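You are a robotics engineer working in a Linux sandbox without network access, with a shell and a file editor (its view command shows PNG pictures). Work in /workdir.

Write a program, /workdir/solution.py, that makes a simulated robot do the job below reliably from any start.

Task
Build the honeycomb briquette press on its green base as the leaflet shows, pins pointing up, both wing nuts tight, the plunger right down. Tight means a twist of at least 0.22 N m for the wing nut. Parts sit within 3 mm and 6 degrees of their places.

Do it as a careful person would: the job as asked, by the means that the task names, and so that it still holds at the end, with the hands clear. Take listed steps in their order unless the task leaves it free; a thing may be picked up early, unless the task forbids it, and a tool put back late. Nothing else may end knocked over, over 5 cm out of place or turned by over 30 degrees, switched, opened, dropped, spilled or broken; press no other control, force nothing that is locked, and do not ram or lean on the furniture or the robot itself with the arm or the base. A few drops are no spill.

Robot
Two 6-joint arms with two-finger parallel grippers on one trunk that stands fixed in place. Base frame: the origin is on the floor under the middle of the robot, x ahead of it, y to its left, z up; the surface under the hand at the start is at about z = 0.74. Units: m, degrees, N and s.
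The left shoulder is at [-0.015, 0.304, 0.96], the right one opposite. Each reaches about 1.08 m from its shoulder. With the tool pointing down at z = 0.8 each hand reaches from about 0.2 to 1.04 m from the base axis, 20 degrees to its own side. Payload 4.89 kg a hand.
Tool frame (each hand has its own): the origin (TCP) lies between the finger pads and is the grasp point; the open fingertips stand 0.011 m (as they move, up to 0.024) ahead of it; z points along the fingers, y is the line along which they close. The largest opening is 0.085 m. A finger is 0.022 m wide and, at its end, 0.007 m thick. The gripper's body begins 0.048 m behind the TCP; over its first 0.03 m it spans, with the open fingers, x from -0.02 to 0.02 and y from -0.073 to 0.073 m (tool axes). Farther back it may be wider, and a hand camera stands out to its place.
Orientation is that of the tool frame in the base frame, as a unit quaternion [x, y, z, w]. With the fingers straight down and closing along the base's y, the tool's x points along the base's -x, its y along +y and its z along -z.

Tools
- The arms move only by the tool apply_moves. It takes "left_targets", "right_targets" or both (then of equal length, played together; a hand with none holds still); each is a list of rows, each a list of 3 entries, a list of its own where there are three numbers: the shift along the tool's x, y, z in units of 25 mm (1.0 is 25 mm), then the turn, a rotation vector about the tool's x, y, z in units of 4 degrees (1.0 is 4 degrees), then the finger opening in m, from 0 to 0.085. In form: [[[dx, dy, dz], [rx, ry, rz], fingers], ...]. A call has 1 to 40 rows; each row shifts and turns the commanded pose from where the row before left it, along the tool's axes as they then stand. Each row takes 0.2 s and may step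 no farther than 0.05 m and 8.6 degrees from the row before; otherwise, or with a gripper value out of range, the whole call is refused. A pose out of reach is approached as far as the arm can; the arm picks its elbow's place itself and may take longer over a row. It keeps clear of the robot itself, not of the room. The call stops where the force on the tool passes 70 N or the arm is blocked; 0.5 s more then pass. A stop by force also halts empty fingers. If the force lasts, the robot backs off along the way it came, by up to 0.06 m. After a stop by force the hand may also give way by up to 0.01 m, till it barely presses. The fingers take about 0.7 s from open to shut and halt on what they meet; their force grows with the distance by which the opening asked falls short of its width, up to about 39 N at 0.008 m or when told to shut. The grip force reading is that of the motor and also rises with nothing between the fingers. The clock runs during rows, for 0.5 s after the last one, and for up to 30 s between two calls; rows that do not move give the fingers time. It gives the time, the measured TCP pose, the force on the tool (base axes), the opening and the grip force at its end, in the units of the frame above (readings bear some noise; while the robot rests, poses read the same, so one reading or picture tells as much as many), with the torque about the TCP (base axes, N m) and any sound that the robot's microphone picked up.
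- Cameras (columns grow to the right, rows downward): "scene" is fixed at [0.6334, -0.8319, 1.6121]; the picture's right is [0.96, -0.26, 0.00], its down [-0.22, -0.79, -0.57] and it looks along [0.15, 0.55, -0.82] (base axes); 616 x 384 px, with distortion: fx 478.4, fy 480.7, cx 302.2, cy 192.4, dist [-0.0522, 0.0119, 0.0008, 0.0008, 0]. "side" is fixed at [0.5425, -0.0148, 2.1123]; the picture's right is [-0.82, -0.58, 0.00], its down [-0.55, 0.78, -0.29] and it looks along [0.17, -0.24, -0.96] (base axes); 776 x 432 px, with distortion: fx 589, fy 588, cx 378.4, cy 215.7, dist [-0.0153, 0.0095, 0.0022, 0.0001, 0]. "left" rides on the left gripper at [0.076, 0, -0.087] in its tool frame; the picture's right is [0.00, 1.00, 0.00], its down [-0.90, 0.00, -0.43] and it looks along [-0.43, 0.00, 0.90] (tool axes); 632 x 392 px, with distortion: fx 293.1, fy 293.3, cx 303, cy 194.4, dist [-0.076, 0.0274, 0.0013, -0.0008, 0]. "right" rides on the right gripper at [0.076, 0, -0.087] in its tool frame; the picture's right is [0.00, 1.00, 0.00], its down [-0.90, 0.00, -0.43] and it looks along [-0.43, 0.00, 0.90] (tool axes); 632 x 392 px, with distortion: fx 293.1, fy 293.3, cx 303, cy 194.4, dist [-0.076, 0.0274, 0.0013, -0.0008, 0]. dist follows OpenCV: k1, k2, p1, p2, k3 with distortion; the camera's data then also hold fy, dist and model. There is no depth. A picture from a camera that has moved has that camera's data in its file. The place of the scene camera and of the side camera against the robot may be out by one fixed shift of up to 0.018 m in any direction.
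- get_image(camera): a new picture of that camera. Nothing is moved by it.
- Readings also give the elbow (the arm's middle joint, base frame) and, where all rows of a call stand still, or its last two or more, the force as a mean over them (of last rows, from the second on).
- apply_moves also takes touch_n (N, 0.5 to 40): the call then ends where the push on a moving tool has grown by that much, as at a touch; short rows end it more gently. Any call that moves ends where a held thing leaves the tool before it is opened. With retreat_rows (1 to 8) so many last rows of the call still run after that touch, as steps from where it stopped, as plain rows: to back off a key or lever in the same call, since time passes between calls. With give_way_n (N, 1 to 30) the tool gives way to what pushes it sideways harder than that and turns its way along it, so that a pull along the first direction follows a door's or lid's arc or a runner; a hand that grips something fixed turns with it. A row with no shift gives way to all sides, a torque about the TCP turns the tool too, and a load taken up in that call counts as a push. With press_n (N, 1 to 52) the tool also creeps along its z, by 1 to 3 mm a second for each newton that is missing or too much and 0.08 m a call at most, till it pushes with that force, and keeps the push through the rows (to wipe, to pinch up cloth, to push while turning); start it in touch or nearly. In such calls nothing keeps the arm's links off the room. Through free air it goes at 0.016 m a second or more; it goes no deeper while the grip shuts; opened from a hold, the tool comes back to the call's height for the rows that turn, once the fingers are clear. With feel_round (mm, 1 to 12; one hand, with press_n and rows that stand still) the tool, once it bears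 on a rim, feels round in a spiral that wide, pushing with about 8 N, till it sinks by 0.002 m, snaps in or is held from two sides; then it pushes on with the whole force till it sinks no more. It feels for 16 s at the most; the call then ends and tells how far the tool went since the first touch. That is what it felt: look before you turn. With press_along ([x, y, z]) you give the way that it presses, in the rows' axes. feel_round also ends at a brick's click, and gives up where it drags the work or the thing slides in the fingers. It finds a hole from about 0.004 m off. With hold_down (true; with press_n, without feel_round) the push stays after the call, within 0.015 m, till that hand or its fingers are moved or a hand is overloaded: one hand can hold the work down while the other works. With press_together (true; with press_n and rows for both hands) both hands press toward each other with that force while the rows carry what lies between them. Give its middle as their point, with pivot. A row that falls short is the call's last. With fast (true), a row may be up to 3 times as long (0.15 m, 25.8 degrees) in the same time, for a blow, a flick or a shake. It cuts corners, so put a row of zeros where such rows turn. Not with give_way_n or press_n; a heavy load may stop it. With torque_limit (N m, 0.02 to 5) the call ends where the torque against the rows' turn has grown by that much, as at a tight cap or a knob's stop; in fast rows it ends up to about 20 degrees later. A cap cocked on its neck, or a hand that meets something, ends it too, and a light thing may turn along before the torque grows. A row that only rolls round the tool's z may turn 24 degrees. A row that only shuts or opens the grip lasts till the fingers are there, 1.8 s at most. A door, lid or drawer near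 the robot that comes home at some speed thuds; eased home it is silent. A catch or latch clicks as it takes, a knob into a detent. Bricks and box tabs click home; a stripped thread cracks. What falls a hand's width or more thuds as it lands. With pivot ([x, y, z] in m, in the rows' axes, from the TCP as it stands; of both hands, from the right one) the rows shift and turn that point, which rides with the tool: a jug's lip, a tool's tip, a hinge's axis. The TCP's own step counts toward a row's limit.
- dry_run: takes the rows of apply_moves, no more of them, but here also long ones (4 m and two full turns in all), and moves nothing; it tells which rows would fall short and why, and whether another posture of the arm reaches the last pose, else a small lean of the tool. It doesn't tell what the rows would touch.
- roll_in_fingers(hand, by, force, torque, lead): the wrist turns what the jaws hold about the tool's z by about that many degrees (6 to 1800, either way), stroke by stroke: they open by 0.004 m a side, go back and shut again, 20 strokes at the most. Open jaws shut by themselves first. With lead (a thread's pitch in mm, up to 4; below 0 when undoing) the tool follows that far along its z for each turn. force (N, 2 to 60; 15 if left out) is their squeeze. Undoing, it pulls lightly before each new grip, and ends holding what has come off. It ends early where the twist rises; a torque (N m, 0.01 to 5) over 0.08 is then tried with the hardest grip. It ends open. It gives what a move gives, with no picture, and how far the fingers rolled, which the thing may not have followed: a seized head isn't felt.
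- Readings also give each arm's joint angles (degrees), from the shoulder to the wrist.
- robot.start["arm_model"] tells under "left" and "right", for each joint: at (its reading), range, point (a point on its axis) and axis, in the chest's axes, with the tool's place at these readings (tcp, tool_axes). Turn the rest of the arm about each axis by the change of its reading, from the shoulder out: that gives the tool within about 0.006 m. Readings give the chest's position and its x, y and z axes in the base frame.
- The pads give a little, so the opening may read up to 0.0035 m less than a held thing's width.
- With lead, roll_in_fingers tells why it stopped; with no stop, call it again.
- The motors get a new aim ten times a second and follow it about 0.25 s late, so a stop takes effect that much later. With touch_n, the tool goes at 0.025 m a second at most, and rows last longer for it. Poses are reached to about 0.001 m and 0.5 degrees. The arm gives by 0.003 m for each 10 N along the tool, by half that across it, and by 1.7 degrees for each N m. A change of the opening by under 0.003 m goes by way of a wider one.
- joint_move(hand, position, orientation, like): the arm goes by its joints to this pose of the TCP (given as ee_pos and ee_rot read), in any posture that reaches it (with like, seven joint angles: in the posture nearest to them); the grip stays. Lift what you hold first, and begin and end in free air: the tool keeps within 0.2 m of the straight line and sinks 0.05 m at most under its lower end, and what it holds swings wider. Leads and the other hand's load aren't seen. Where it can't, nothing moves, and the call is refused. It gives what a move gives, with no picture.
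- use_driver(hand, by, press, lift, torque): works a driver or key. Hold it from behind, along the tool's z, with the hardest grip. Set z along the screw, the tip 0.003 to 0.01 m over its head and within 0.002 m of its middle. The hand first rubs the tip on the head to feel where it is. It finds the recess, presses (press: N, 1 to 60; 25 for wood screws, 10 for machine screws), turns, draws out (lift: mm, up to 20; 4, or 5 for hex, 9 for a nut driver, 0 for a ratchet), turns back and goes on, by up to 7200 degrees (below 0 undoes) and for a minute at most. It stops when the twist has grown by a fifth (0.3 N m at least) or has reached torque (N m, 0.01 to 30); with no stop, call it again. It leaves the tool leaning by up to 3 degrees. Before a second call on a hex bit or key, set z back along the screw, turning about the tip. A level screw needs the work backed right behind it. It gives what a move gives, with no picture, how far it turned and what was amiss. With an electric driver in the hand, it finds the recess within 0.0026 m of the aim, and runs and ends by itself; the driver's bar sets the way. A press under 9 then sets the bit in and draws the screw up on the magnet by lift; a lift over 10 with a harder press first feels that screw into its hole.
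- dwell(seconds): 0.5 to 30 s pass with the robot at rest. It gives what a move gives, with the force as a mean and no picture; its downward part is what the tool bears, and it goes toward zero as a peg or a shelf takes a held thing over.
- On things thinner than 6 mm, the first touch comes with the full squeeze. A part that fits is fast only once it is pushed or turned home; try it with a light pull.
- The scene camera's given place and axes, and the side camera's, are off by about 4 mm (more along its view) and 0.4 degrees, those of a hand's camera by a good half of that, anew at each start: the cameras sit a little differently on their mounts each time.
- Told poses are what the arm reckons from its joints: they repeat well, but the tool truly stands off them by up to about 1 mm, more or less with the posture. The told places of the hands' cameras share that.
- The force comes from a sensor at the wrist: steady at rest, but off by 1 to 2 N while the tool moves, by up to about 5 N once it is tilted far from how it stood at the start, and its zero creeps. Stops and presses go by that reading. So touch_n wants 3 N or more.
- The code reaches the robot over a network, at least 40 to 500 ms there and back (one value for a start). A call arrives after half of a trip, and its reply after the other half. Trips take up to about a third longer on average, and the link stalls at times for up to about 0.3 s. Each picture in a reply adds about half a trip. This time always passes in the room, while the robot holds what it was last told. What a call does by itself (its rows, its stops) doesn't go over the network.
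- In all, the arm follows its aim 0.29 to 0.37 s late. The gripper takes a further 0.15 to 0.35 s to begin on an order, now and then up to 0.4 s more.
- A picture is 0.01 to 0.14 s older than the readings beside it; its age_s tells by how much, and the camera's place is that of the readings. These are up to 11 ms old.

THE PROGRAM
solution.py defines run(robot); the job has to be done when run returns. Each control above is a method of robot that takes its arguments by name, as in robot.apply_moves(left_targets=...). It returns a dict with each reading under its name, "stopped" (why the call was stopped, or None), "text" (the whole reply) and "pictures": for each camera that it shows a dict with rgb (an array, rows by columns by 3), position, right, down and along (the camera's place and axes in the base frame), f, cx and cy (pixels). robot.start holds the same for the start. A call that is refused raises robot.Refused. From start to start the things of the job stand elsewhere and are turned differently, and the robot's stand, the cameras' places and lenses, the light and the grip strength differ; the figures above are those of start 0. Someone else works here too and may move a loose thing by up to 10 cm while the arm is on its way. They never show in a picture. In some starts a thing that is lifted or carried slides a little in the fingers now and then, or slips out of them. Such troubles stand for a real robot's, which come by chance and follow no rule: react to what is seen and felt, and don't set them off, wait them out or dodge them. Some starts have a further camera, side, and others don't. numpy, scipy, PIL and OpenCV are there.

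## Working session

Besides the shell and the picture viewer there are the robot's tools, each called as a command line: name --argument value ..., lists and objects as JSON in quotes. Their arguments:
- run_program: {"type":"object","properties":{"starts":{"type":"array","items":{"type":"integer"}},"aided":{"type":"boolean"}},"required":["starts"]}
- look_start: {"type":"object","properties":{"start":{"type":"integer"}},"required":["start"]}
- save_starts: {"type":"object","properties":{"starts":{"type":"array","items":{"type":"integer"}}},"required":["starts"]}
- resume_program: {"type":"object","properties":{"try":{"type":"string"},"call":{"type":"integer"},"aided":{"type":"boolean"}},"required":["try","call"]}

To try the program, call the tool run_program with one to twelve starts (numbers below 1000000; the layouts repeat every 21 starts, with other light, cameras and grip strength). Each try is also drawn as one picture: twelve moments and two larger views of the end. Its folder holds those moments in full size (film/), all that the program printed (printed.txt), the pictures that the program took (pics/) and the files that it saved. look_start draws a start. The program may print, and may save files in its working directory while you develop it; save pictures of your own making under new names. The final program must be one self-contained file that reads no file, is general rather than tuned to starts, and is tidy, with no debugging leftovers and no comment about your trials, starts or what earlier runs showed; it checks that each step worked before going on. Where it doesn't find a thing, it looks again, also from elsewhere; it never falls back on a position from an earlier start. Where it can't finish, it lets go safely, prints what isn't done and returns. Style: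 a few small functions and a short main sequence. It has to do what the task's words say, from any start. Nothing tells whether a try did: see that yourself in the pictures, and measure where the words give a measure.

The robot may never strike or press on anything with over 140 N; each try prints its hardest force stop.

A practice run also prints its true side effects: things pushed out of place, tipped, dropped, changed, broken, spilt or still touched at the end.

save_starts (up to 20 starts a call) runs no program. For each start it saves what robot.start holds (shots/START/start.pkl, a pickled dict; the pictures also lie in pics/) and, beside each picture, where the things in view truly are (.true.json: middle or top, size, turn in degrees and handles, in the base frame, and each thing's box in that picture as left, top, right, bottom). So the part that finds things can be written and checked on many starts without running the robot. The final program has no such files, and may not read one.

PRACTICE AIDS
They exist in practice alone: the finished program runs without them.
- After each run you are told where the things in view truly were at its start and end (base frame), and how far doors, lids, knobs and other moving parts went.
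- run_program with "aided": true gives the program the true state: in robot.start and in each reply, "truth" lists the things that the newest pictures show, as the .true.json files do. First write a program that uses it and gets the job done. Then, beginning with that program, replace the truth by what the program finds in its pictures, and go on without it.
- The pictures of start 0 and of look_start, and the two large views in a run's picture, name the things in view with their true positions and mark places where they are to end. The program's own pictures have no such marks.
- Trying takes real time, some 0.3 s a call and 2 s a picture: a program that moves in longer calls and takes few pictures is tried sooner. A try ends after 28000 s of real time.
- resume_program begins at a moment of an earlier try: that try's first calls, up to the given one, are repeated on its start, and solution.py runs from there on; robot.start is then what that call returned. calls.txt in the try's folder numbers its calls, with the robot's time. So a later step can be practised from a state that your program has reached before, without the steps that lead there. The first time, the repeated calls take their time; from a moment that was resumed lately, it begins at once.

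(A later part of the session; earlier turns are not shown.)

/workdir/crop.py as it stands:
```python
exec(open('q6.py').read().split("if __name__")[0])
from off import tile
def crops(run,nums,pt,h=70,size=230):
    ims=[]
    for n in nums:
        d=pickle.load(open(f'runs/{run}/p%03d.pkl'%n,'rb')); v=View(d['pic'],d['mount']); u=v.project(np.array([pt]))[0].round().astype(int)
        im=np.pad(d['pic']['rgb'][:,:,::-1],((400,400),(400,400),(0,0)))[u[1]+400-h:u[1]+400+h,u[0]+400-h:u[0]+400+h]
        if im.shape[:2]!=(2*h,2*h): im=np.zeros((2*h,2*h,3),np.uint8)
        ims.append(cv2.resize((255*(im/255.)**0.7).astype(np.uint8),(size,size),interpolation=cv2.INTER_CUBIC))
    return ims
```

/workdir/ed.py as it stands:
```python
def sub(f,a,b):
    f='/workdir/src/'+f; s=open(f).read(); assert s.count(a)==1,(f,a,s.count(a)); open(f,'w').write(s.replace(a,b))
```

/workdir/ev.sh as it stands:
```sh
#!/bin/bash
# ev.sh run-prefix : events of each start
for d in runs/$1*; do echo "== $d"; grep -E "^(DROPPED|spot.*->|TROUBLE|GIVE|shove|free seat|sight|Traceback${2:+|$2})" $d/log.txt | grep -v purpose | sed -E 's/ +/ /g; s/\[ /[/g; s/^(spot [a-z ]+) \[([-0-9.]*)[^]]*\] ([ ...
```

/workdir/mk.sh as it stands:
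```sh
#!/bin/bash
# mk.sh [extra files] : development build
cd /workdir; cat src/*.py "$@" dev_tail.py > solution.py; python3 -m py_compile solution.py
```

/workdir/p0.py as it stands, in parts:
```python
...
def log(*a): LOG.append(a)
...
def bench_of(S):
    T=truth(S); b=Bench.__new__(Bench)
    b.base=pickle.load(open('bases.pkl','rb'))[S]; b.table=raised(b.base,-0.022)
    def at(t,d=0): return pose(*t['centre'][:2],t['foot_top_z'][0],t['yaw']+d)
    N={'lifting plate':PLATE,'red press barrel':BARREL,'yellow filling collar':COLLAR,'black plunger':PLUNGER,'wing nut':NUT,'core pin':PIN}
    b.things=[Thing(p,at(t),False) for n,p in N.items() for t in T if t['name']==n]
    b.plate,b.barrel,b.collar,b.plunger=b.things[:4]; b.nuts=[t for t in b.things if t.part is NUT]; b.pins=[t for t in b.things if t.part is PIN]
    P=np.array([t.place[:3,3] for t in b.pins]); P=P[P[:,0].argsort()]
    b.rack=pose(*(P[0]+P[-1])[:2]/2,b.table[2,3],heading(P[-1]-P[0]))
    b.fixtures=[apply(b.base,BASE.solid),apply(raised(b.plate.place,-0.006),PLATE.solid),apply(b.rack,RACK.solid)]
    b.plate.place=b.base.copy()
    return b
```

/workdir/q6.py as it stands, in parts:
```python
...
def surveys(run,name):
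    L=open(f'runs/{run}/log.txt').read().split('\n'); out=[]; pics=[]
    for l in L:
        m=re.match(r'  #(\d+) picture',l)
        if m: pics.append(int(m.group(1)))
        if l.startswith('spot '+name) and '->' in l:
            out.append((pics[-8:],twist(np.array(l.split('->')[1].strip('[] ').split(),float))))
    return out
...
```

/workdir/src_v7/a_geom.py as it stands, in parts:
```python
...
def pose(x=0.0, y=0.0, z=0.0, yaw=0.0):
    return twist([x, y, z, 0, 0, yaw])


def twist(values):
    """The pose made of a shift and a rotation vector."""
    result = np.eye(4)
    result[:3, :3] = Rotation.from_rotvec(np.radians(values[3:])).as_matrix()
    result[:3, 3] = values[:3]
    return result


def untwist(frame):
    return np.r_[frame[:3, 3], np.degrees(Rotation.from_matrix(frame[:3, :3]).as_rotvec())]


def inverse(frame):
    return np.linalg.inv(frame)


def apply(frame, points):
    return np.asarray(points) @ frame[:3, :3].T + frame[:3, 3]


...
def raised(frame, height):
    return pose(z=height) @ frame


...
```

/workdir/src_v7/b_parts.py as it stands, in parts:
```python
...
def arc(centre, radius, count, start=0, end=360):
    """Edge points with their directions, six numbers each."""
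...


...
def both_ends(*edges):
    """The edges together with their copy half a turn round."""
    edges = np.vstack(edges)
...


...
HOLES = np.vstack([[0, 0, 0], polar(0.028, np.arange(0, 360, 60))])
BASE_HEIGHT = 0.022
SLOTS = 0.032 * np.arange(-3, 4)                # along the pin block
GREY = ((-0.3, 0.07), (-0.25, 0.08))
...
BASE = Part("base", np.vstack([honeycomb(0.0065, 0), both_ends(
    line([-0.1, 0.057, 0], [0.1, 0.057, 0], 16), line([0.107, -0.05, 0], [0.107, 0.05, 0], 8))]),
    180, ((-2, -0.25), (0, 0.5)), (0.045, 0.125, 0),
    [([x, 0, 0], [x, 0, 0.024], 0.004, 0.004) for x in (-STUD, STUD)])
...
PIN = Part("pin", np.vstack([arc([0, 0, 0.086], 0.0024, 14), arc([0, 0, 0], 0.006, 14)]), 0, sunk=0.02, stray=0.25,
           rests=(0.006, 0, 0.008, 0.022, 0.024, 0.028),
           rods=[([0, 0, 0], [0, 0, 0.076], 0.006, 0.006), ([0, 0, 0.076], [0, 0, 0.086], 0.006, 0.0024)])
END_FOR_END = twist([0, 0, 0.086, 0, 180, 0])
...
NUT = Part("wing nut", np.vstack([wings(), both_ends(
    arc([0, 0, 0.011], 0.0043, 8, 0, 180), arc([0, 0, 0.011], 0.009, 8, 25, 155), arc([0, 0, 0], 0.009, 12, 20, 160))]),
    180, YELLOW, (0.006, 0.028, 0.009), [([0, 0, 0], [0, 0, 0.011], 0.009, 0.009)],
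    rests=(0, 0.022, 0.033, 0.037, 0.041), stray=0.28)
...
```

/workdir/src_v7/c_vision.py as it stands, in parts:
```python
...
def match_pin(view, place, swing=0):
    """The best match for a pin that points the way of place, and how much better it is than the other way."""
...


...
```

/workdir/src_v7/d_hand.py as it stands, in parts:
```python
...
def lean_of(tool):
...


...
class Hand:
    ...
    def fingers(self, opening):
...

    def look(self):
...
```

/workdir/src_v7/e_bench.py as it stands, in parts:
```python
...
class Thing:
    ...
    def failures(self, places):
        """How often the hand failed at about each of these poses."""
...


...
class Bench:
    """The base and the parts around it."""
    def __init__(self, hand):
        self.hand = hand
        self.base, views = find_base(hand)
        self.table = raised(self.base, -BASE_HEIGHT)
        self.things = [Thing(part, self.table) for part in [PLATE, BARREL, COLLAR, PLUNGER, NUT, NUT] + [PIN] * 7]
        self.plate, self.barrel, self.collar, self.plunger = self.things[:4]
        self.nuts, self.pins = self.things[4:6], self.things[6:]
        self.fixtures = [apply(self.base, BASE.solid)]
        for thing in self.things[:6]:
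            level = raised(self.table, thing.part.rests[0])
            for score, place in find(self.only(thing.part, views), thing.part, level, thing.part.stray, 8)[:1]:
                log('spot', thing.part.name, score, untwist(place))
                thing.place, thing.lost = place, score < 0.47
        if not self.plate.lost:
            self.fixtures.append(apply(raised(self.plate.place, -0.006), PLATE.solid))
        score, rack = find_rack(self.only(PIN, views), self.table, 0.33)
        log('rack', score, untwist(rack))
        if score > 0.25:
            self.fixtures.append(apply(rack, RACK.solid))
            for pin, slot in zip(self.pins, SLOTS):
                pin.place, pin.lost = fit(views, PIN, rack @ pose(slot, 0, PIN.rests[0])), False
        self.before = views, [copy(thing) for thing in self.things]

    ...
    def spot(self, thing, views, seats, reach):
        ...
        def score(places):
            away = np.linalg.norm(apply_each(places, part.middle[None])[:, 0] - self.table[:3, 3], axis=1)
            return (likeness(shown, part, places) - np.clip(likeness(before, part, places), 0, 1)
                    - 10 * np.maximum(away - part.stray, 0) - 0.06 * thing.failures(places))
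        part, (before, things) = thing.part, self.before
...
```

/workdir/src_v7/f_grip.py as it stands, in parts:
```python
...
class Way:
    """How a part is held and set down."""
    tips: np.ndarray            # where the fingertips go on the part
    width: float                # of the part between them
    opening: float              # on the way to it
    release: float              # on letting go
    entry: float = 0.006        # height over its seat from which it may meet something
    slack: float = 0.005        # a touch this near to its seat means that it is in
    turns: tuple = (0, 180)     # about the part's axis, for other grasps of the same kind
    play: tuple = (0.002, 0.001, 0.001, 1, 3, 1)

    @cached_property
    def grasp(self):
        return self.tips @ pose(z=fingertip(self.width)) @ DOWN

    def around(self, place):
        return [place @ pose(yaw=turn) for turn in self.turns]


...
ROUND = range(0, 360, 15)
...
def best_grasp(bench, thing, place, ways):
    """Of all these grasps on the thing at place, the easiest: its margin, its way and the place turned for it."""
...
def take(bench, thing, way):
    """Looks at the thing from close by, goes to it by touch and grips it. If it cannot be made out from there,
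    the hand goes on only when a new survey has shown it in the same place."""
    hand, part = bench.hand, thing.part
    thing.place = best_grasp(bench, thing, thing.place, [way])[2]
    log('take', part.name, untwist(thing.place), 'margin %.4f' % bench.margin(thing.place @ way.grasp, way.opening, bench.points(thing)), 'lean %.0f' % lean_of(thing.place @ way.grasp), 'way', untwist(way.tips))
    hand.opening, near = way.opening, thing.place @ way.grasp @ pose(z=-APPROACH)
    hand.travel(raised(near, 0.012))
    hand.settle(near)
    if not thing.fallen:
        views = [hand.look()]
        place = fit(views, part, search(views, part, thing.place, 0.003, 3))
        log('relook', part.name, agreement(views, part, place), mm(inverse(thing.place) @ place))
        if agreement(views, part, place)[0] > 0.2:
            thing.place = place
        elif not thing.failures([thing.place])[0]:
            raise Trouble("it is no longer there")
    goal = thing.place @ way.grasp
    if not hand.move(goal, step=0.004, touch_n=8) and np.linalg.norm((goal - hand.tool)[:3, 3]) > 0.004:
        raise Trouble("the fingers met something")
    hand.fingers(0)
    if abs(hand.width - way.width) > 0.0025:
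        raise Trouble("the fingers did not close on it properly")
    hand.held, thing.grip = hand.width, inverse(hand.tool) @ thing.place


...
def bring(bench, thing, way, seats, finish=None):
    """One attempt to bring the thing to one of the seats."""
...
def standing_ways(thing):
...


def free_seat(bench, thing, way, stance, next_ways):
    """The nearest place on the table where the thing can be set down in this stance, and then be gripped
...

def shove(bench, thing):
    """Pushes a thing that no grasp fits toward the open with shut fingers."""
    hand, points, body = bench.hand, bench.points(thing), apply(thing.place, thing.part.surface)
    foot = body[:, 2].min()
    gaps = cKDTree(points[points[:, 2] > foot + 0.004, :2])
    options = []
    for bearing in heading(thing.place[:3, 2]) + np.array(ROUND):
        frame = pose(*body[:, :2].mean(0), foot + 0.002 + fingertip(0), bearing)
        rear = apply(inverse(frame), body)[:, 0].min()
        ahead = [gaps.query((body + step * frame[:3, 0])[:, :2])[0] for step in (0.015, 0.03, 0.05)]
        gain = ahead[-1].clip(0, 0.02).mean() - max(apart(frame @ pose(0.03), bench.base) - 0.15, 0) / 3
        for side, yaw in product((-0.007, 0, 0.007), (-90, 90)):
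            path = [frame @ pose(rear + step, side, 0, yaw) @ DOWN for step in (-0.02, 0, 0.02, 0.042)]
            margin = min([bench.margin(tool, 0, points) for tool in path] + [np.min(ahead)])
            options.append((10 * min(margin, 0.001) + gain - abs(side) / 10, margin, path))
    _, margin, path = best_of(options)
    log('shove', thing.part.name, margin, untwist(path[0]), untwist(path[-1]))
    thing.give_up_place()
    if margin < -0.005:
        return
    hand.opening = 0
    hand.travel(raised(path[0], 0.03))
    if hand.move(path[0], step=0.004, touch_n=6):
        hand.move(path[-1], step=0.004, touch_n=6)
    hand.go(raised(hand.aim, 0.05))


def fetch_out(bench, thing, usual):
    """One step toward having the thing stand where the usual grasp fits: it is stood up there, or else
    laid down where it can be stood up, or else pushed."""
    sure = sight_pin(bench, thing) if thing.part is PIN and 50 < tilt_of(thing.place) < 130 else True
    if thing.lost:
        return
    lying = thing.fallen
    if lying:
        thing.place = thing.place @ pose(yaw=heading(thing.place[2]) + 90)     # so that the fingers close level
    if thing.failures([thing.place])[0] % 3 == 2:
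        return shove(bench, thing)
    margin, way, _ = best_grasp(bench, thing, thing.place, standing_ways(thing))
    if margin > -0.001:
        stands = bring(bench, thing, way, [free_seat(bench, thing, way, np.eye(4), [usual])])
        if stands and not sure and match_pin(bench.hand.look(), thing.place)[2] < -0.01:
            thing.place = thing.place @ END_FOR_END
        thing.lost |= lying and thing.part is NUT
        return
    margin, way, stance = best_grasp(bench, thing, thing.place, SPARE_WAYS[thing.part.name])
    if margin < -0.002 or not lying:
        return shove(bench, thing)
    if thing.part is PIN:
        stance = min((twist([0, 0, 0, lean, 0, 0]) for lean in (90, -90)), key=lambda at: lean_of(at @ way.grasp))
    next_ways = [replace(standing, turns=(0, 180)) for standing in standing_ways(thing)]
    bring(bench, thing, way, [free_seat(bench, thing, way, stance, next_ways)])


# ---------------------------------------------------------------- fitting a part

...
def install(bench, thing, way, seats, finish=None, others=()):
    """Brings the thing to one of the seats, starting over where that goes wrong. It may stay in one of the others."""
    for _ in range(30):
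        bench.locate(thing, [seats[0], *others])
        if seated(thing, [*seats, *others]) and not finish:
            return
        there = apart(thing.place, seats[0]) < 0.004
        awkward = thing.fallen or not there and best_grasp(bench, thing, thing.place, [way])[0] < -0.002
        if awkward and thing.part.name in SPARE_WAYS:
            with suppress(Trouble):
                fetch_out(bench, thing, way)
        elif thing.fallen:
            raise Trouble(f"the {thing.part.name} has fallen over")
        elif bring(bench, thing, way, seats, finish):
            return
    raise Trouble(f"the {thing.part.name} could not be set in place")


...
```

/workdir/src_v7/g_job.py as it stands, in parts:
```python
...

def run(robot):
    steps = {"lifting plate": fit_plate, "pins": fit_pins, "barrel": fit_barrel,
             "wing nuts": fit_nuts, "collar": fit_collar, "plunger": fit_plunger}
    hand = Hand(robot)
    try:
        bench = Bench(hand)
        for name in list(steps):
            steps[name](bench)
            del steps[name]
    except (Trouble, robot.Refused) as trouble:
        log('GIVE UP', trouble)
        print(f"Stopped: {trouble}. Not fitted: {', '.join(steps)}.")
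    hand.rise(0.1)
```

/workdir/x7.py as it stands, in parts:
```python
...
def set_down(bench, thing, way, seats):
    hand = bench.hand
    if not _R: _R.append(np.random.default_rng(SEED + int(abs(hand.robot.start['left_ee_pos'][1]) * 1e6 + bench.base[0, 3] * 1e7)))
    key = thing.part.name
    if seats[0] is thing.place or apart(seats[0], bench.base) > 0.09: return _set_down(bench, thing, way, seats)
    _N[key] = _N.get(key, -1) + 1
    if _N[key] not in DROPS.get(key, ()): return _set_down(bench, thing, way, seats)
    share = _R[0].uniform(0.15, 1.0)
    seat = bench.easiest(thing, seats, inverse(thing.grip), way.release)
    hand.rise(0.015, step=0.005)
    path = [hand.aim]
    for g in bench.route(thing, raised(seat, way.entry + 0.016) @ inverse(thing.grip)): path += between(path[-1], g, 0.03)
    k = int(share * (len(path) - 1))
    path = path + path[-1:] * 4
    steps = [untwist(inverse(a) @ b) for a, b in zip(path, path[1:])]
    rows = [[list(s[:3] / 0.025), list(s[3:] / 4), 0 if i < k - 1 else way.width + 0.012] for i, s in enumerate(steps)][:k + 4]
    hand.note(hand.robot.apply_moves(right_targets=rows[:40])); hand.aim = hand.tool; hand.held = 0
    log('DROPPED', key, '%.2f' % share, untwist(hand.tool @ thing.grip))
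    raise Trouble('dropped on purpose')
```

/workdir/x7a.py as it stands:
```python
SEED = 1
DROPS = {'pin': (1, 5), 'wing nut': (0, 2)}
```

```bash
cd /workdir && cat > e1.py <<'E'
from ed import sub
sub('b_parts.py','''BASE_HEIGHT = 0.022
''','''BOLTS = both_ends(*[arc([0.09, y, 0.004], 0.0055, 12) for y in (-0.042, 0.042)])[:, :3]
BASE_HEIGHT = 0.022
''')
sub('e_bench.py','self.fixtures = [apply(self.base, BASE.solid)]','self.fixtures = [apply(self.base, BASE.solid), apply(self.base, BOLTS)]')
sub('e_bench.py','- 0.06 * thing.failures(places))','- 0.06 * thing.failures(places).clip(0, 2))')
sub('f_grip.py','''    play: tuple = (0.002, 0.001, 0.001, 1, 3, 1)
''','''    play: tuple = (0.002, 0.001, 0.001, 1, 3, 1)    # how the part may slide in the fingers
    leeway: float = 0.0025      # by which the width may be off
''')
sub('f_grip.py','abs(hand.width - way.width) > 0.0025','abs(hand.width - way.width) > way.leeway')
sub('g_job.py','''def run(robot):
''','''def park_left_hand(robot):
    """Draws the idle hand up and back, out of the right arm's way."""
    step = Rotation.from_quat(robot.start["left_ee_rot"]).inv().apply([-0.4, 0.4, 1])
    robot.apply_moves(left_targets=[[list(step), [0, 0, 0], 0.085]] * 8, touch_n=15)


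def run(robot):
''')
sub('g_job.py','''        bench = Bench(hand)
''','''        park_left_hand(robot)
        bench = Bench(hand)
''')
s=open('src/f_grip.py').read()
a=s.index('def shove(bench, thing):'); b=s.index('# ---------------------------------------------------------------- fitting a part')
new='''def stand_up(bench, thing, usual):
    """Stands the thing where the usual grasp fits; tells whether there was a grasp to try that with."""
    margin, way, _ = best_grasp(bench, thing, thing.place, standing_ways(thing))
    if margin < -0.001:
        return False
    lying = thing.fallen
    if bring(bench, thing, way, [free_seat(bench, thing, way, np.eye(4), [usual])]):
        if thing.doubtful and match_pin(bench.hand.look(), thing.place)[2] < -0.01:
            thing.place = thing.place @ END_FOR_END
        thing.lost = lying and thing.part is NUT
    return True


def lay_down(bench, thing, ways):
    """Lays the thing where it can be stood up; tells whether there was a grasp to try that with."""
    margin, way, stance = best_grasp(bench, thing, thing.place, ways)
    if margin < -0.002:
        return False
    if thing.part is PIN and thing.fallen and way.leeway < 0.003:
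        stance = min((twist([0, 0, 0, lean, 0, 0]) for lean in (90, -90)), key=lambda at: lean_of(at @ way.grasp))
    next_ways = [replace(standing, turns=(0, 180)) for standing in standing_ways(thing)]
    bring(bench, thing, way, [free_seat(bench, thing, way, stance, next_ways)])
    return True


'''
E
sed -n '/^def fetch_out/,/^# ----/p' src/f_grip.py | head -5
```

```text
def fetch_out(bench, thing, usual):
    """One step toward having the thing stand where the usual grasp fits: it is stood up there, or else
    laid down where it can be stood up, or else pushed."""
    sure = sight_pin(bench, thing) if thing.part is PIN and 50 < tilt_of(thing.place) < 130 else True
    if thing.lost:
```

```bash
cd /workdir && python3 - <<'E'
s=open('e1.py').read().split("s=open('src/f_grip.py')")[0]
exec(s)
sub('f_grip.py','''def fetch_out(bench, thing, usual):
    """One step toward having the thing stand where the usual grasp fits: it is stood up there, or else
    laid down where it can be stood up, or else pushed."""
''','''def rough_ways(thing):
    """Grasps from above on whatever of the thing comes between the fingers."""
    body, middle = apply(thing.place, thing.part.surface), apply(thing.place, thing.part.middle)
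    for yaw, side, height in product(ROUND, (-0.007, 0, 0.007), (0.002, 0.006)):
        tips = pose(*middle[:2], body[:, 2].min() + height, yaw) @ pose(side)
        x, y, _ = apply(inverse(tips), body).T
        low, high = np.percentile(y[abs(x) < 0.013], (0, 100))
        yield Way(inverse(thing.place) @ tips @ pose(0, (low + high) / 2), high - low, high - low + 0.006,
                  high - low + 0.01, entry=0.012, slack=0.02, turns=(0,), play=(), leeway=high - low - 0.002)


def pluck(bench, thing):
    """Takes a thing any way it can be had and leaves it in the open, or else pushes it."""
    margin, way, stance = best_grasp(bench, thing, thing.place, rough_ways(thing))
    log('pluck', thing.part.name, margin, way.width)
    if margin < -0.001:
        return shove(bench, thing)
    bring(bench, thing, way, [free_seat(bench, thing, way, stance, [way])])
    thing.lost = True


def fetch_out(bench, thing, usual):
    """One step toward having the thing stand where the usual grasp fits: it is stood up there, or else
    laid down where it can be stood up, or else brought into the open somehow."""
''')
sub('f_grip.py','''    if thing.failures([thing.place])[0] % 3 == 2:
        return shove(bench, thing)
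''','''    failures = thing.failures([thing.place])[0] % 4
    if failures > 1:
        return (pluck if failures == 2 else shove)(bench, thing)
''')
sub('f_grip.py','''    if margin < -0.002 or not lying:
        return shove(bench, thing)
''','''    if margin < -0.002 or not lying:
        return (shove if failures else pluck)(bench, thing)
''')
sub('f_grip.py','''        awkward = thing.fallen or not there and best_grasp(bench, thing, thing.place, [way])[0] < -0.002
        if awkward and''','''        hemmed_in = best_grasp(bench, thing, thing.place, [way])[0] < -0.002 or thing.failures([thing.place])[0] > 1
        if (thing.fallen or hemmed_in and not there) and''')
E
sed -i 's/b.fixtures=\[apply(b.base,BASE.solid),/b.fixtures=[apply(b.base,BASE.solid),apply(b.base,BOLTS),/' p0.py
cat > s3.py <<'E'
exec(open('crop.py').read())
def setup(S,run):
    b=bench_of(S); 
    L=[l for l in open(f'runs/{run}/log.txt') if l.startswith('base')][0]
    base=twist(np.array(L.split('[')[1].split(']')[0].split(),float)); print(untwist(b.base),untwist(base))
    b.barrel.place=raised(b.base,0.006)
    for p,h in zip(b.pins,HOLES): p.place=b.base@pose(*h[:2],-0.014)
    return b
for S,run,ks in ((8,'022_start29',[3,4]),(10,'022_start31',[0,1,5,9])):
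    b=setup(S,run); n=b.nuts[0]; b.nuts[1].lost=True
    for k in ks:
        n.place=surveys(run,'wing nut')[k][1]; t=time.time()
        m,w,_=best_grasp(b,n,n.place,rough_ways(n))
        print(run,k,apply(inverse(b.base)@n.place,NUT.middle),'margin %.4f w %.4f'%(m,w.width),untwist(inverse(b.base)@n.place@w.tips),time.time()-t)
E
OMP_NUM_THREADS=1 python3 s3.py
```

```text
[ 0.778 -0.41   0.762  0.     0.    45.   ] [ 0.7779 -0.4102  0.7615  0.      0.     45.0356]
022_start29 3 [-0.0993 -0.0189  0.008 ] margin -0.0023 w 0.0363 [  -0.1065   -0.0205   -0.0055   -0.       -0.     -150.    ] 0.8614380359649658
022_start29 4 [-0.0996 -0.0189  0.0073] margin -0.0019 w 0.0364 [  -0.1069   -0.0203   -0.0018    0.        0.     -150.    ] 0.798292875289917
[ 0.813 -0.375  0.762  0.     0.    45.   ] [ 0.8132 -0.3748  0.7619  0.      0.     45.1007]
022_start31 0 [ 0.0838 -0.0379  0.008 ] margin -0.0001 w 0.0407 [  0.0875  -0.0441   0.0031  -0.       0.     -45.    ] 0.8061501979827881
022_start31 1 [ 0.079  -0.0292  0.013 ] margin -0.0006 w 0.0209 [  0.0824  -0.0353   0.0031   0.       0.     -60.    ] 0.7811715602874756
022_start31 5 [ 0.0862 -0.0273  0.0136] margin 0.0004 w 0.0272 [  0.0901  -0.0332   0.0039  -0.       0.     -60.    ] 0.7933077812194824
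022_start31 9 [ 0.0844 -0.0269  0.0156] margin 0.0015 w 0.0186 [  0.088   -0.0329   0.0055   0.       0.     -60.    ] 0.7874748706817627
```

```bash
cd /workdir && python3 - <<'E'
from ed import sub
sub('f_grip.py','''    for yaw, side, height in product(ROUND, (-0.007, 0, 0.007), (0.002, 0.006)):
        tips = pose(*middle[:2], body[:, 2].min() + height, yaw) @ pose(side)
''','''    for yaw, side, depth in product(ROUND, (-0.007, 0, 0.007), (0.004, 0.007)):
        tips = pose(*middle, yaw) @ pose(side, 0, -depth)
''')
E
OMP_NUM_THREADS=1 python3 s3.py; echo "SEED = 1
DROPS = {'wing nut': (0, 2, 3)}" > x7a.py; ./mk.sh x7.py x7a.py
```

```text
[ 0.778 -0.41   0.762  0.     0.    45.   ] [ 0.7779 -0.4102  0.7615  0.      0.     45.0356]
022_start29 3 [-0.0993 -0.0189  0.008 ] margin 0.0008 w 0.0367 [  -0.1063   -0.0218    0.004    -0.       -0.     -135.    ] 0.880824089050293
022_start29 4 [-0.0996 -0.0189  0.0073] margin 0.0001 w 0.0370 [  -0.1067   -0.0217    0.0033    0.        0.     -135.    ] 0.8351960182189941
[ 0.813 -0.375  0.762  0.     0.    45.   ] [ 0.8132 -0.3748  0.7619  0.      0.     45.1007]
022_start31 0 [ 0.0838 -0.0379  0.008 ] margin 0.0009 w 0.0407 [  0.0875  -0.0441   0.004   -0.       0.     -45.    ] 0.8377721309661865
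022_start31 1 [ 0.079  -0.0292  0.013 ] margin 0.0013 w 0.0209 [  0.0824  -0.0353   0.009    0.       0.     -60.    ] 0.8168923854827881
022_start31 5 [ 0.0862 -0.0273  0.0136] margin 0.0028 w 0.0272 [  0.0901  -0.0332   0.0096  -0.       0.     -60.    ] 0.8095138072967529
022_start31 9 [ 0.0844 -0.0269  0.0156] margin 0.0012 w 0.0313 [  0.0892  -0.0326   0.0116   0.       0.     -30.    ] 0.8102240562438965
```

```bash
cd /workdir && ./ev.sh 021 | grep -E "==|plunger|collar|GIVE"; grep -l "slipped\|leaves the tool\|left the tool" runs/*/log.txt | wc -l; grep -h -B3 "slipped out" runs/0[01]*/log.txt | grep -E "^  #|TROUBLE" | cut -c1-220 | tail -60
```

```text
== runs/021_start22
GIVE UP the lifting plate has fallen over
== runs/021_start23
GIVE UP the hand did not get to its goal
== runs/021_start24
DROPPED collar 0.87 [0.813 -0.376 0.856 0.004 0.009 15]
spot collar 0.18 0.77 tilt 179 -> [0.995 -0.421 0.774 -123 -129 -0.775]
GIVE UP the collar has fallen over
== runs/021_start25
DROPPED collar 0.25 [0.977 -0.355 0.857 0.078 0.001 97]
spot collar 0.85 0.83 tilt 1 -> [0.976 -0.375 0.740 0. 0. 0.307]
DROPPED plunger 0.74 [0.813 -0.373 0.875 -0.015 -0.410 -135]
spot plunger 0.04 0.47 tilt 101 -> [0.795 -0.094 0.783 76 69 -34]
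spot plunger 0.04 0.53 tilt 102 -> [0.793 -0.095 0.789 89 -75 82]
GIVE UP the plunger has fallen over
== runs/021_start26
TROUBLE plunger it is no longer there
spot plunger 0.7 0.64 tilt 2 -> [0.747 -0.564 0.742 0. 0. -53]
DROPPED collar 0.17 [1.037 -0.300 0.858 0.155 -0.059 97]
spot collar 0.86 0.82 tilt 3 -> [1.039 -0.297 0.742 0. 0. 0.262]
DROPPED plunger 0.72 [0.848 -0.338 0.879 0.097 0.366 -134]
spot plunger -0.03 0.32 tilt 54 -> [1.014 -0.150 0.779 -42 33 -11]
spot plunger 0.05 0.42 tilt 87 -> [0.862 -0.666 0.782 53 -74 -56]
spot plunger 0.09 0.45 tilt 147 -> [0.865 -0.687 0.871 40 146 28]
GIVE UP the plunger has fallen over
== runs/021_start27
DROPPED collar 0.91 [0.813 -0.375 0.857 -0.114 0.234 14]
spot collar 0.43 0.55 tilt 39 -> [0.822 -0.386 0.801 -47 -17 -133]
TROUBLE collar the fingers did not close on it properly
spot collar 0.18 0.68 tilt 167 -> [0.614 -0.350 0.787 -91 -142 -10]
GIVE UP the collar has fallen over
21
  #26 apply 5  t87.4 [0.9158, -0.2096, 0.7932] F [-0.7, -0.3, -1.6] T [-0.04, -0.19, 0.01] w 0.032 23.8 q6 48.1 
  #27 apply 18  t89.6 [0.9023, -0.2384, 0.8642] F [-0.2, 0.0, 0.4] T [-0.02, -0.03, 0.01] w 0.0 19.3 q6 25.1 stopped in row 8 (right hand): the held thing left the tool; the commanded pose is now the measured one
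TROUBLE lifting plate it slipped out of the fingers
  #26 apply 5  t89.3 [0.9365, -0.2435, 0.7924] F [0.2, -0.1, -2.1] T [-0.05, -0.01, 0.01] w 0.032 40.1 q6 47.2 
  #27 apply 16  t91.7 [0.912, -0.2719, 0.8279] F [0.3, -0.3, 0.0] T [0.04, 0.05, 0.03] w 0.0 27.8 q6 16.0 stopped in row 8 (right hand): the held thing left the tool; the commanded pose is now the measured one
TROUBLE lifting plate it slipped out of the fingers
  #125 apply 5  t345.0 [0.6038, -0.329, 0.8482] F [-0.5, 0.7, 5.2] T [-0.08, 0.0, 0.0] w 0.0097 36.5 q6 124.8 
  #126 apply 18  t346.2 [0.6085, -0.3329, 0.8668] F [0.8, 1.4, -0.4] T [-0.17, 0.15, -0.03] w 0.0 30.4 q6 120.6 stopped in row 4 (right hand): the held thing left the tool; the commanded pose is now the measured one
TROUBLE pin it slipped out of the fingers
  #106 apply 5  t277.1 [0.7233, -0.2718, 0.8451] F [0.3, 0.3, -1.8] T [-0.05, 0.04, -0.01] w 0.0119 32.5 q6 -68.2 
  #107 apply 22  t280.6 [0.7849, -0.3193, 0.8688] F [0.9, 0.2, 0.1] T [-0.04, 0.12, 0.01] w 0.0 26.0 q6 8.6 stopped in row 14 (right hand): the held thing left the tool; the commanded pose is now the measured one
TROUBLE pin it slipped out of the fingers
  #126 apply 5  t278.7 [0.7253, -0.226, 0.8461] F [0.5, 0.1, -1.0] T [0.0, 0.07, -0.04] w 0.012 22.8 q6 -33.7 
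  #127 apply 18  t281.9 [0.8106, -0.317, 0.8713] F [0.6, -0.4, 0.6] T [0.06, 0.06, -0.02] w 0.0 18.7 q6 33.4 stopped in row 13 (right hand): the held thing left the tool; the commanded pose is now the measured one
TROUBLE pin it slipped out of the fingers
  #187 apply 5  t416.3 [0.701, -0.2467, 0.8456] F [0.4, -0.1, -0.4] T [-0.01, 0.04, -0.04] w 0.012 23.6 q6 145.6 
  #188 apply 19  t419.2 [0.7652, -0.3022, 0.869] F [0.6, 0.1, 0.3] T [-0.01, 0.09, -0.02] w 0.0 19.3 q6 77.1 stopped in row 11 (right hand): the held thing left the tool; the commanded pose is now the measured one
TROUBLE pin it slipped out of the fingers
  #147 apply 5  t305.4 [0.657, -0.2427, 0.8468] F [0.3, -0.2, -1.2] T [-0.01, 0.03, 0.01] w 0.012 32.5 q6 138.7 
  #148 apply 18  t309.2 [0.8256, -0.3263, 0.8707] F [-0.4, 0.0, 0.2] T [-0.01, -0.05, 0.0] w 0.0 26.9 q6 26.1 stopped in row 16 (right hand): the held thing left the tool; the commanded pose is now the measured one
TROUBLE pin it slipped out of the fingers
  #241 apply 5  t505.9 [0.6945, -0.3947, 0.8305] F [0.1, 0.2, -6.1] T [0.13, -0.18, 0.02] w 0.004 30.0 q6 38.5 
  #242 apply 18  t508.2 [0.7196, -0.377, 0.9265] F [-0.2, 0.1, -0.1] T [-0.01, 0.0, 0.02] w 0.0 24.9 q6 20.9 stopped in row 9 (right hand): the held thing left the tool; the commanded pose is now the measured one
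TROUBLE barrel it slipped out of the fingers
  #285 apply 5  t597.3 [0.8317, -0.5304, 0.8993] F [0.9, 1.2, 2.0] T [-0.04, -0.06, 0.03] w 0.0199 32.6 q6 127.1 
  #286 apply 16  t599.9 [0.7576, -0.5085, 0.9886] F [0.0, -0.2, 0.2] T [0.0, -0.01, 0.0] w 0.0 26.3 q6 97.3 heard: thud stopped in row 10 (right hand): the held thing left the tool; the commanded pose is now the measured
TROUBLE plunger it slipped out of the fingers
  #112 apply 5  t284.4 [0.9327, -0.4484, 0.8095] F [0.1, -0.4, -1.3] T [0.06, 0.04, 0.02] w 0.0117 39.6 q6 4.6 
  #113 apply 8  t286.6 [0.9411, -0.4463, 0.8207] F [0.4, 0.0, -0.2] T [0.01, 0.06, 0.03] w 0.0 32.3 q6 34.5 heard: thud stopped in row 8 (right hand): the held thing left the tool; the commanded pose is now the measured 
TROUBLE pin it slipped out of the fingers
  #178 apply 2  t432.4 [0.9374, -0.4421, 0.7651] F [0.4, -0.5, 0.5] T [0.09, 0.07, 0.02] w 0.0117 39.9 q6 35.0 
  #179 apply 5  t434.4 [0.9373, -0.4421, 0.7798] F [0.2, -0.1, -0.9] T [0.01, 0.03, 0.01] w 0.0 32.4 q6 35.0 
TROUBLE pin it slipped out of the fingers
  #225 apply 5  t542.9 [0.9196, -0.4452, 0.8099] F [0.0, -0.4, -1.8] T [0.06, 0.04, 0.0] w 0.0117 40.3 q6 4.4 
  #226 apply 12  t545.6 [0.9346, -0.4215, 0.8307] F [0.2, -0.2, -0.5] T [0.02, 0.05, 0.03] w 0.0 32.1 q6 56.1 stopped in row 10 (right hand): the held thing left the tool; the commanded pose is now the measured one
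TROUBLE pin it slipped out of the fingers
  #328 apply 5  t817.7 [0.7706, -0.2979, 0.7792] F [-0.7, -0.3, 0.0] T [0.07, -0.11, 0.02] w 0.0116 24.0 q6 -63.7 
  #329 apply 17  t820.7 [0.8952, -0.3977, 0.8091] F [0.4, -0.5, 1.2] T [0.06, 0.04, 0.01] w 0.0 17.7 q6 -47.7 stopped in row 12 (right hand): the held thing left the tool; the commanded pose is now the measured one
TROUBLE pin it slipped out of the fingers
  #405 apply 5  t899.3 [0.8804, -0.2556, 0.7787] F [0.1, -0.1, -0.6] T [0.04, 0.0, 0.01] w 0.0116 39.7 q6 4.3 
  #406 apply 17  t901.2 [0.9227, -0.3116, 0.8289] F [-0.1, 1.1, 0.6] T [-0.11, -0.01, 0.03] w 0.0 32.0 q6 -3.7 stopped in row 7 (right hand): the held thing left the tool; the commanded pose is now the measured one
TROUBLE pin it slipped out of the fingers
  #431 apply 5  t970.5 [0.8928, -0.2612, 0.7798] F [0.1, 1.0, -1.3] T [-0.12, 0.01, 0.02] w 0.0119 39.5 q6 10.3 
  #432 apply 21  t975.5 [0.8719, -0.5386, 0.7927] F [0.5, 0.2, 0.3] T [0.0, 0.07, 0.04] w 0.0 29.9 q6 5.9 heard: thud
TROUBLE pin it slipped out of the fingers
  #352 apply 5  t937.5 [0.8728, -0.4958, 0.8115] F [1.0, 0.0, -0.4] T [-0.02, 0.15, -0.02] w 0.0115 42.7 q6 148.3 
  #353 apply 21  t939.6 [0.8735, -0.4974, 0.8776] F [1.0, -0.6, -0.6] T [0.08, 0.11, 0.01] w 0.0 34.2 q6 148.2 stopped in row 5 (right hand): the held thing left the tool; the commanded pose is now the measured one
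TROUBLE pin it slipped out of the fingers
  #25 apply 2  t84.3 [0.6819, -0.3805, 0.831] F [0.5, -1.4, 1.1] T [0.04, 0.03, 0.08] w 0.0119 31.4 q6 81.7 
  #26 apply 5  t86.4 [0.6824, -0.3806, 0.8465] F [0.0, -0.9, 0.2] T [0.08, 0.0, 0.03] w 0.0 26.2 q6 81.7 stopped in row 5 (right hand): the held thing left the tool; the commanded pose is now the measured one
TROUBLE pin it slipped out of the fingers
```

```bash
cd /workdir && sed -i 's/share = _R\[0\].uniform(0.15, 1.0)/share = _R[0].uniform(*SHARE)/' x7.py && echo "SEED = 1
SHARE = (0.72, 0.95)
DROPS = {'wing nut': (0, 2, 3)}" > x7a.py; ./mk.sh x7.py x7a.py
```

```text
(no output)
```

run_program --starts '[28,29,30,31]'

```text
start 28: the program ran to its end; ended at 2142 s after 766 calls; force stops 0; side effects: none; picture: runs/024_start28/film.png
truly, at the start (base frame, m): lifting plate middle [0.874, -0.16, 0.757], turned -40.0 degrees; core pin middle [0.743, -0.183, 0.789], turned -120.0 degrees; core pin middle [0.727, -0.211, 0.789], turned -120.0 degrees; core pin middle [0.711, -0.239, 0.789], turned -120.0 degrees; core pin middle [0.695, -0.266, 0.789], turned -120.0 degrees; core pin middle [0.679, -0.294, 0.789], turned -120.0 degrees; core pin middle [0.663, -0.322, 0.789], turned -120.0 degrees; core pin middle [0.647, -0.35, 0.789], turned -120.0 degrees; red press barrel middle [0.596, -0.445, 0.775], turned -41.0 degrees; yellow filling collar middle [1.013, -0.315, 0.757], turned 134.0 degrees; black plunger middle [0.751, -0.589, 0.811], turned 162.0 degrees; wing nut middle [0.87, -0.419, 0.752], turned -121.0 degrees; wing nut middle [0.84, -0.529, 0.752], turned 52.0 degrees; yellow guard plate middle [0.545, -0.608, 0.781], turned -135.0 degrees; yellow guard plate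 middle [0.58, -0.643, 0.781], turned -135.0 degrees; white geared roller middle [0.472, -0.57, 0.769], turned 135.0 degrees
truly, at the end (base frame, m): lifting plate middle [0.813, -0.375, 0.765], turned 45.0 degrees; core pin middle [0.786, -0.367, 0.791], turned 60.0 degrees; core pin middle [0.806, -0.347, 0.791], turned 165.0 degrees; core pin middle [0.813, -0.375, 0.791], turned 158.0 degrees; core pin middle [0.833, -0.355, 0.791], turned 104.0 degrees; core pin middle [0.84, -0.382, 0.791], turned 156.0 degrees; core pin middle [0.82, -0.402, 0.791], turned -76.0 degrees; core pin middle [0.793, -0.395, 0.791], turned 90.0 degrees; red press barrel middle [0.813, -0.374, 0.803], turned 45.0 degrees; yellow filling collar middle [0.812, -0.374, 0.845], turned 14.0 degrees; black plunger middle [0.812, -0.374, 0.839], turned -135.0 degrees; wing nut middle [0.876, -0.312, 0.785], turned -165.0 degrees; wing nut middle [0.751, -0.437, 0.785], turned -170.0 degrees; pin block middle [0.706, -0.264, 0.752], turned -119.0 degrees; press leaflet middle [1.019, -0.635, 0.873], turned -135.0 degrees; plate rest middle [0.854, -0.127, 0.747], turned -128.0 degrees
lifting plate: it slipped out of the fingers
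lifting plate: it slipped out of the fingers
wing nut: dropped on purpose
wing nut: it slipped out of the fingers
wing nut: dropped on purpose
wing nut: dropped on purpose

start 29: the program ran to its end; ended at 2462 s after 837 calls; force stops 0; side effects: none; picture: runs/024_start29/film.png
truly, at the start (base frame, m): lifting plate middle [0.839, -0.209, 0.757], turned -47.0 degrees; core pin middle [0.706, -0.206, 0.789], turned -130.0 degrees; core pin middle [0.686, -0.231, 0.789], turned -130.0 degrees; core pin middle [0.665, -0.255, 0.789], turned -130.0 degrees; core pin middle [0.645, -0.28, 0.789], turned -130.0 degrees; core pin middle [0.624, -0.304, 0.789], turned -130.0 degrees; core pin middle [0.604, -0.329, 0.789], turned -130.0 degrees; core pin middle [0.583, -0.354, 0.789], turned -130.0 degrees; red press barrel middle [0.575, -0.484, 0.775], turned -41.0 degrees; yellow filling collar middle [0.987, -0.408, 0.757], turned 143.0 degrees; black plunger middle [0.71, -0.613, 0.811], turned 114.0 degrees; wing nut middle [0.802, -0.512, 0.752], turned 76.0 degrees; wing nut middle [0.866, -0.529, 0.752], turned 25.0 degrees; red geared roller middle [0.374, -0.559, 0.769], turned -45.0 degrees; white geared roller middle [0.436, -0.606, 0.769], turned 135.0 degrees; roller cradle middle [0.405, -0.582, 0.746], turned -135.0 degrees
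truly, at the end (base frame, m): lifting plate middle [0.778, -0.41, 0.765], turned 45.0 degrees; core pin middle [0.751, -0.402, 0.791], turned 59.0 degrees; core pin middle [0.778, -0.41, 0.791], turned 166.0 degrees; core pin middle [0.797, -0.39, 0.791], turned 107.0 degrees; core pin middle [0.805, -0.417, 0.791], turned 165.0 degrees; core pin middle [0.785, -0.437, 0.791], turned 105.0 degrees; core pin middle [0.758, -0.43, 0.791], turned -14.0 degrees; core pin middle [0.77, -0.383, 0.791], turned 91.0 degrees; red press barrel middle [0.778, -0.411, 0.803], turned 45.0 degrees; yellow filling collar middle [0.987, -0.408, 0.757], turned 143.0 degrees; black plunger middle [0.71, -0.613, 0.811], turned 114.0 degrees; wing nut middle [0.894, -0.287, 0.748], turned -5.0 degrees; wing nut middle [0.866, -0.529, 0.752], turned 25.0 degrees; plate rest middle [0.839, -0.209, 0.747], turned -137.0 degrees; pin block middle [0.645, -0.28, 0.752], turned -130.0 degrees; press leaflet middle [1.004, -0.659, 0.873], turned -135.0 degrees
wing nut: it is no longer there
wing nut: dropped on purpose
wing nut: it is no longer there
wing nut: it is no longer there
wing nut: the fingers did not close on it properly
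wing nut: the fingers did not close on it properly
wing nut: the fingers did not close on it properly
Stopped: the wing nut cannot be picked up. Not fitted: wing nuts, collar, plunger.

start 30: the program ran to its end; ended at 4059 s after 1247 calls; force stops 0; side effects: none; picture: runs/024_start30/film.png
truly, at the start (base frame, m): lifting plate middle [0.884, -0.176, 0.757], turned -45.0 degrees; core pin middle [0.757, -0.182, 0.789], turned -111.0 degrees; core pin middle [0.746, -0.212, 0.789], turned -111.0 degrees; core pin middle [0.734, -0.242, 0.789], turned -111.0 degrees; core pin middle [0.723, -0.271, 0.789], turned -111.0 degrees; core pin middle [0.711, -0.301, 0.789], turned -111.0 degrees; core pin middle [0.7, -0.331, 0.789], turned -111.0 degrees; core pin middle [0.688, -0.361, 0.789], turned -111.0 degrees; red press barrel middle [0.638, -0.454, 0.775], turned 139.0 degrees; yellow filling collar middle [1.03, -0.323, 0.757], turned -145.0 degrees; black plunger middle [0.802, -0.553, 0.811], turned 29.0 degrees; wing nut middle [0.943, -0.395, 0.752], turned -76.0 degrees; wing nut middle [0.846, -0.443, 0.752], turned -104.0 degrees; yellow guard plate middle [0.545, -0.608, 0.781], turned -135.0 degrees; yellow guard plate middle [0.58, -0.643, 0.781], turned -135.0 degrees; white geared roller middle [0.472, -0.57, 0.769], turned 135.0 degrees
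truly, at the end (base frame, m): lifting plate middle [0.813, -0.375, 0.765], turned 45.0 degrees; core pin middle [0.806, -0.347, 0.791], turned 134.0 degrees; core pin middle [0.786, -0.367, 0.791], turned 104.0 degrees; core pin middle [0.813, -0.374, 0.791], turned 165.0 degrees; core pin middle [0.833, -0.355, 0.791], turned 97.0 degrees; core pin middle [0.793, -0.394, 0.791], turned 165.0 degrees; core pin middle [0.82, -0.401, 0.791], turned 104.0 degrees; core pin middle [0.841, -0.382, 0.791], turned 104.0 degrees; red press barrel middle [0.814, -0.375, 0.803], turned -135.0 degrees; yellow filling collar middle [1.03, -0.323, 0.757], turned -145.0 degrees; black plunger middle [0.638, -0.453, 0.811], turned 24.0 degrees; wing nut middle [0.821, -0.25, 0.752], turned 17.0 degrees; wing nut middle [0.87, -0.459, 0.752], turned 134.0 degrees; pin block middle [0.722, -0.271, 0.752], turned -111.0 degrees; plate rest middle [0.884, -0.175, 0.747], turned -135.0 degrees; press leaflet middle [1.03, -0.615, 0.873], turned -136.0 degrees
wing nut: dropped on purpose
wing nut: the fingers did not close on it properly
wing nut: it slipped out of the fingers
wing nut: the fingers did not close on it properly
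wing nut: dropped on purpose
wing nut: it slipped out of the fingers
wing nut: dropped on purpose
wing nut: the fingers did not close on it properly
Stopped: the wing nut could not be set in place. Not fitted: wing nuts, collar, plunger.

start 31: the program ran to its end; ended at 4148 s after 1261 calls; force stops 1, the hardest at 75 N; side effects: hm block on the floor; picture: runs/024_start31/film.png
truly, at the start (base frame, m): lifting plate middle [0.872, -0.188, 0.757], turned -40.0 degrees; core pin middle [0.723, -0.169, 0.789], turned -134.0 degrees; core pin middle [0.7, -0.192, 0.789], turned -134.0 degrees; core pin middle [0.678, -0.215, 0.789], turned -134.0 degrees; core pin middle [0.656, -0.238, 0.789], turned -134.0 degrees; core pin middle [0.634, -0.261, 0.789], turned -134.0 degrees; core pin middle [0.612, -0.284, 0.789], turned -134.0 degrees; core pin middle [0.59, -0.307, 0.789], turned -134.0 degrees; red press barrel middle [0.609, -0.462, 0.775], turned -46.0 degrees; yellow filling collar middle [1.043, -0.326, 0.757], turned -100.0 degrees; black plunger middle [0.759, -0.586, 0.811], turned -113.0 degrees; wing nut middle [0.902, -0.427, 0.752], turned -127.0 degrees; wing nut middle [0.88, -0.487, 0.752], turned -152.0 degrees; red geared roller middle [0.409, -0.523, 0.769], turned -45.0 degrees; white geared roller middle [0.472, -0.57, 0.769], turned 135.0 degrees; roller cradle middle [0.441, -0.546, 0.746], turned -135.0 degrees
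truly, at the end (base frame, m): lifting plate middle [0.813, -0.375, 0.765], turned 45.0 degrees; core pin middle [0.806, -0.347, 0.791], turned 105.0 degrees; core pin middle [0.813, -0.374, 0.791], turned 164.0 degrees; core pin middle [0.82, -0.401, 0.791], turned 106.0 degrees; core pin middle [0.841, -0.382, 0.791], turned 165.0 degrees; core pin middle [0.833, -0.355, 0.791], turned -73.0 degrees; core pin middle [0.793, -0.394, 0.791], turned -76.0 degrees; core pin middle [0.786, -0.367, 0.791], turned 15.0 degrees; red press barrel middle [0.813, -0.375, 0.803], turned 45.0 degrees; yellow filling collar middle [0.812, -0.375, 0.845], turned 170.0 degrees; black plunger middle [0.812, -0.375, 0.839], turned -135.0 degrees; wing nut middle [0.751, -0.437, 0.785], turned 12.0 degrees; wing nut middle [0.876, -0.312, 0.785], turned -163.0 degrees; plate rest middle [0.872, -0.188, 0.747], turned -130.0 degrees; press leaflet middle [1.046, -0.607, 0.873], turned -135.0 degrees
wing nut: it is no longer there
wing nut: dropped on purpose
wing nut: it slipped out of the fingers
wing nut: the fingers did not close on it properly
wing nut: the fingers did not close on it properly
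wing nut: it slipped out of the fingers
wing nut: dropped on purpose
wing nut: it does not go in
wing nut: it does not go in
wing nut: dropped on purpose
```

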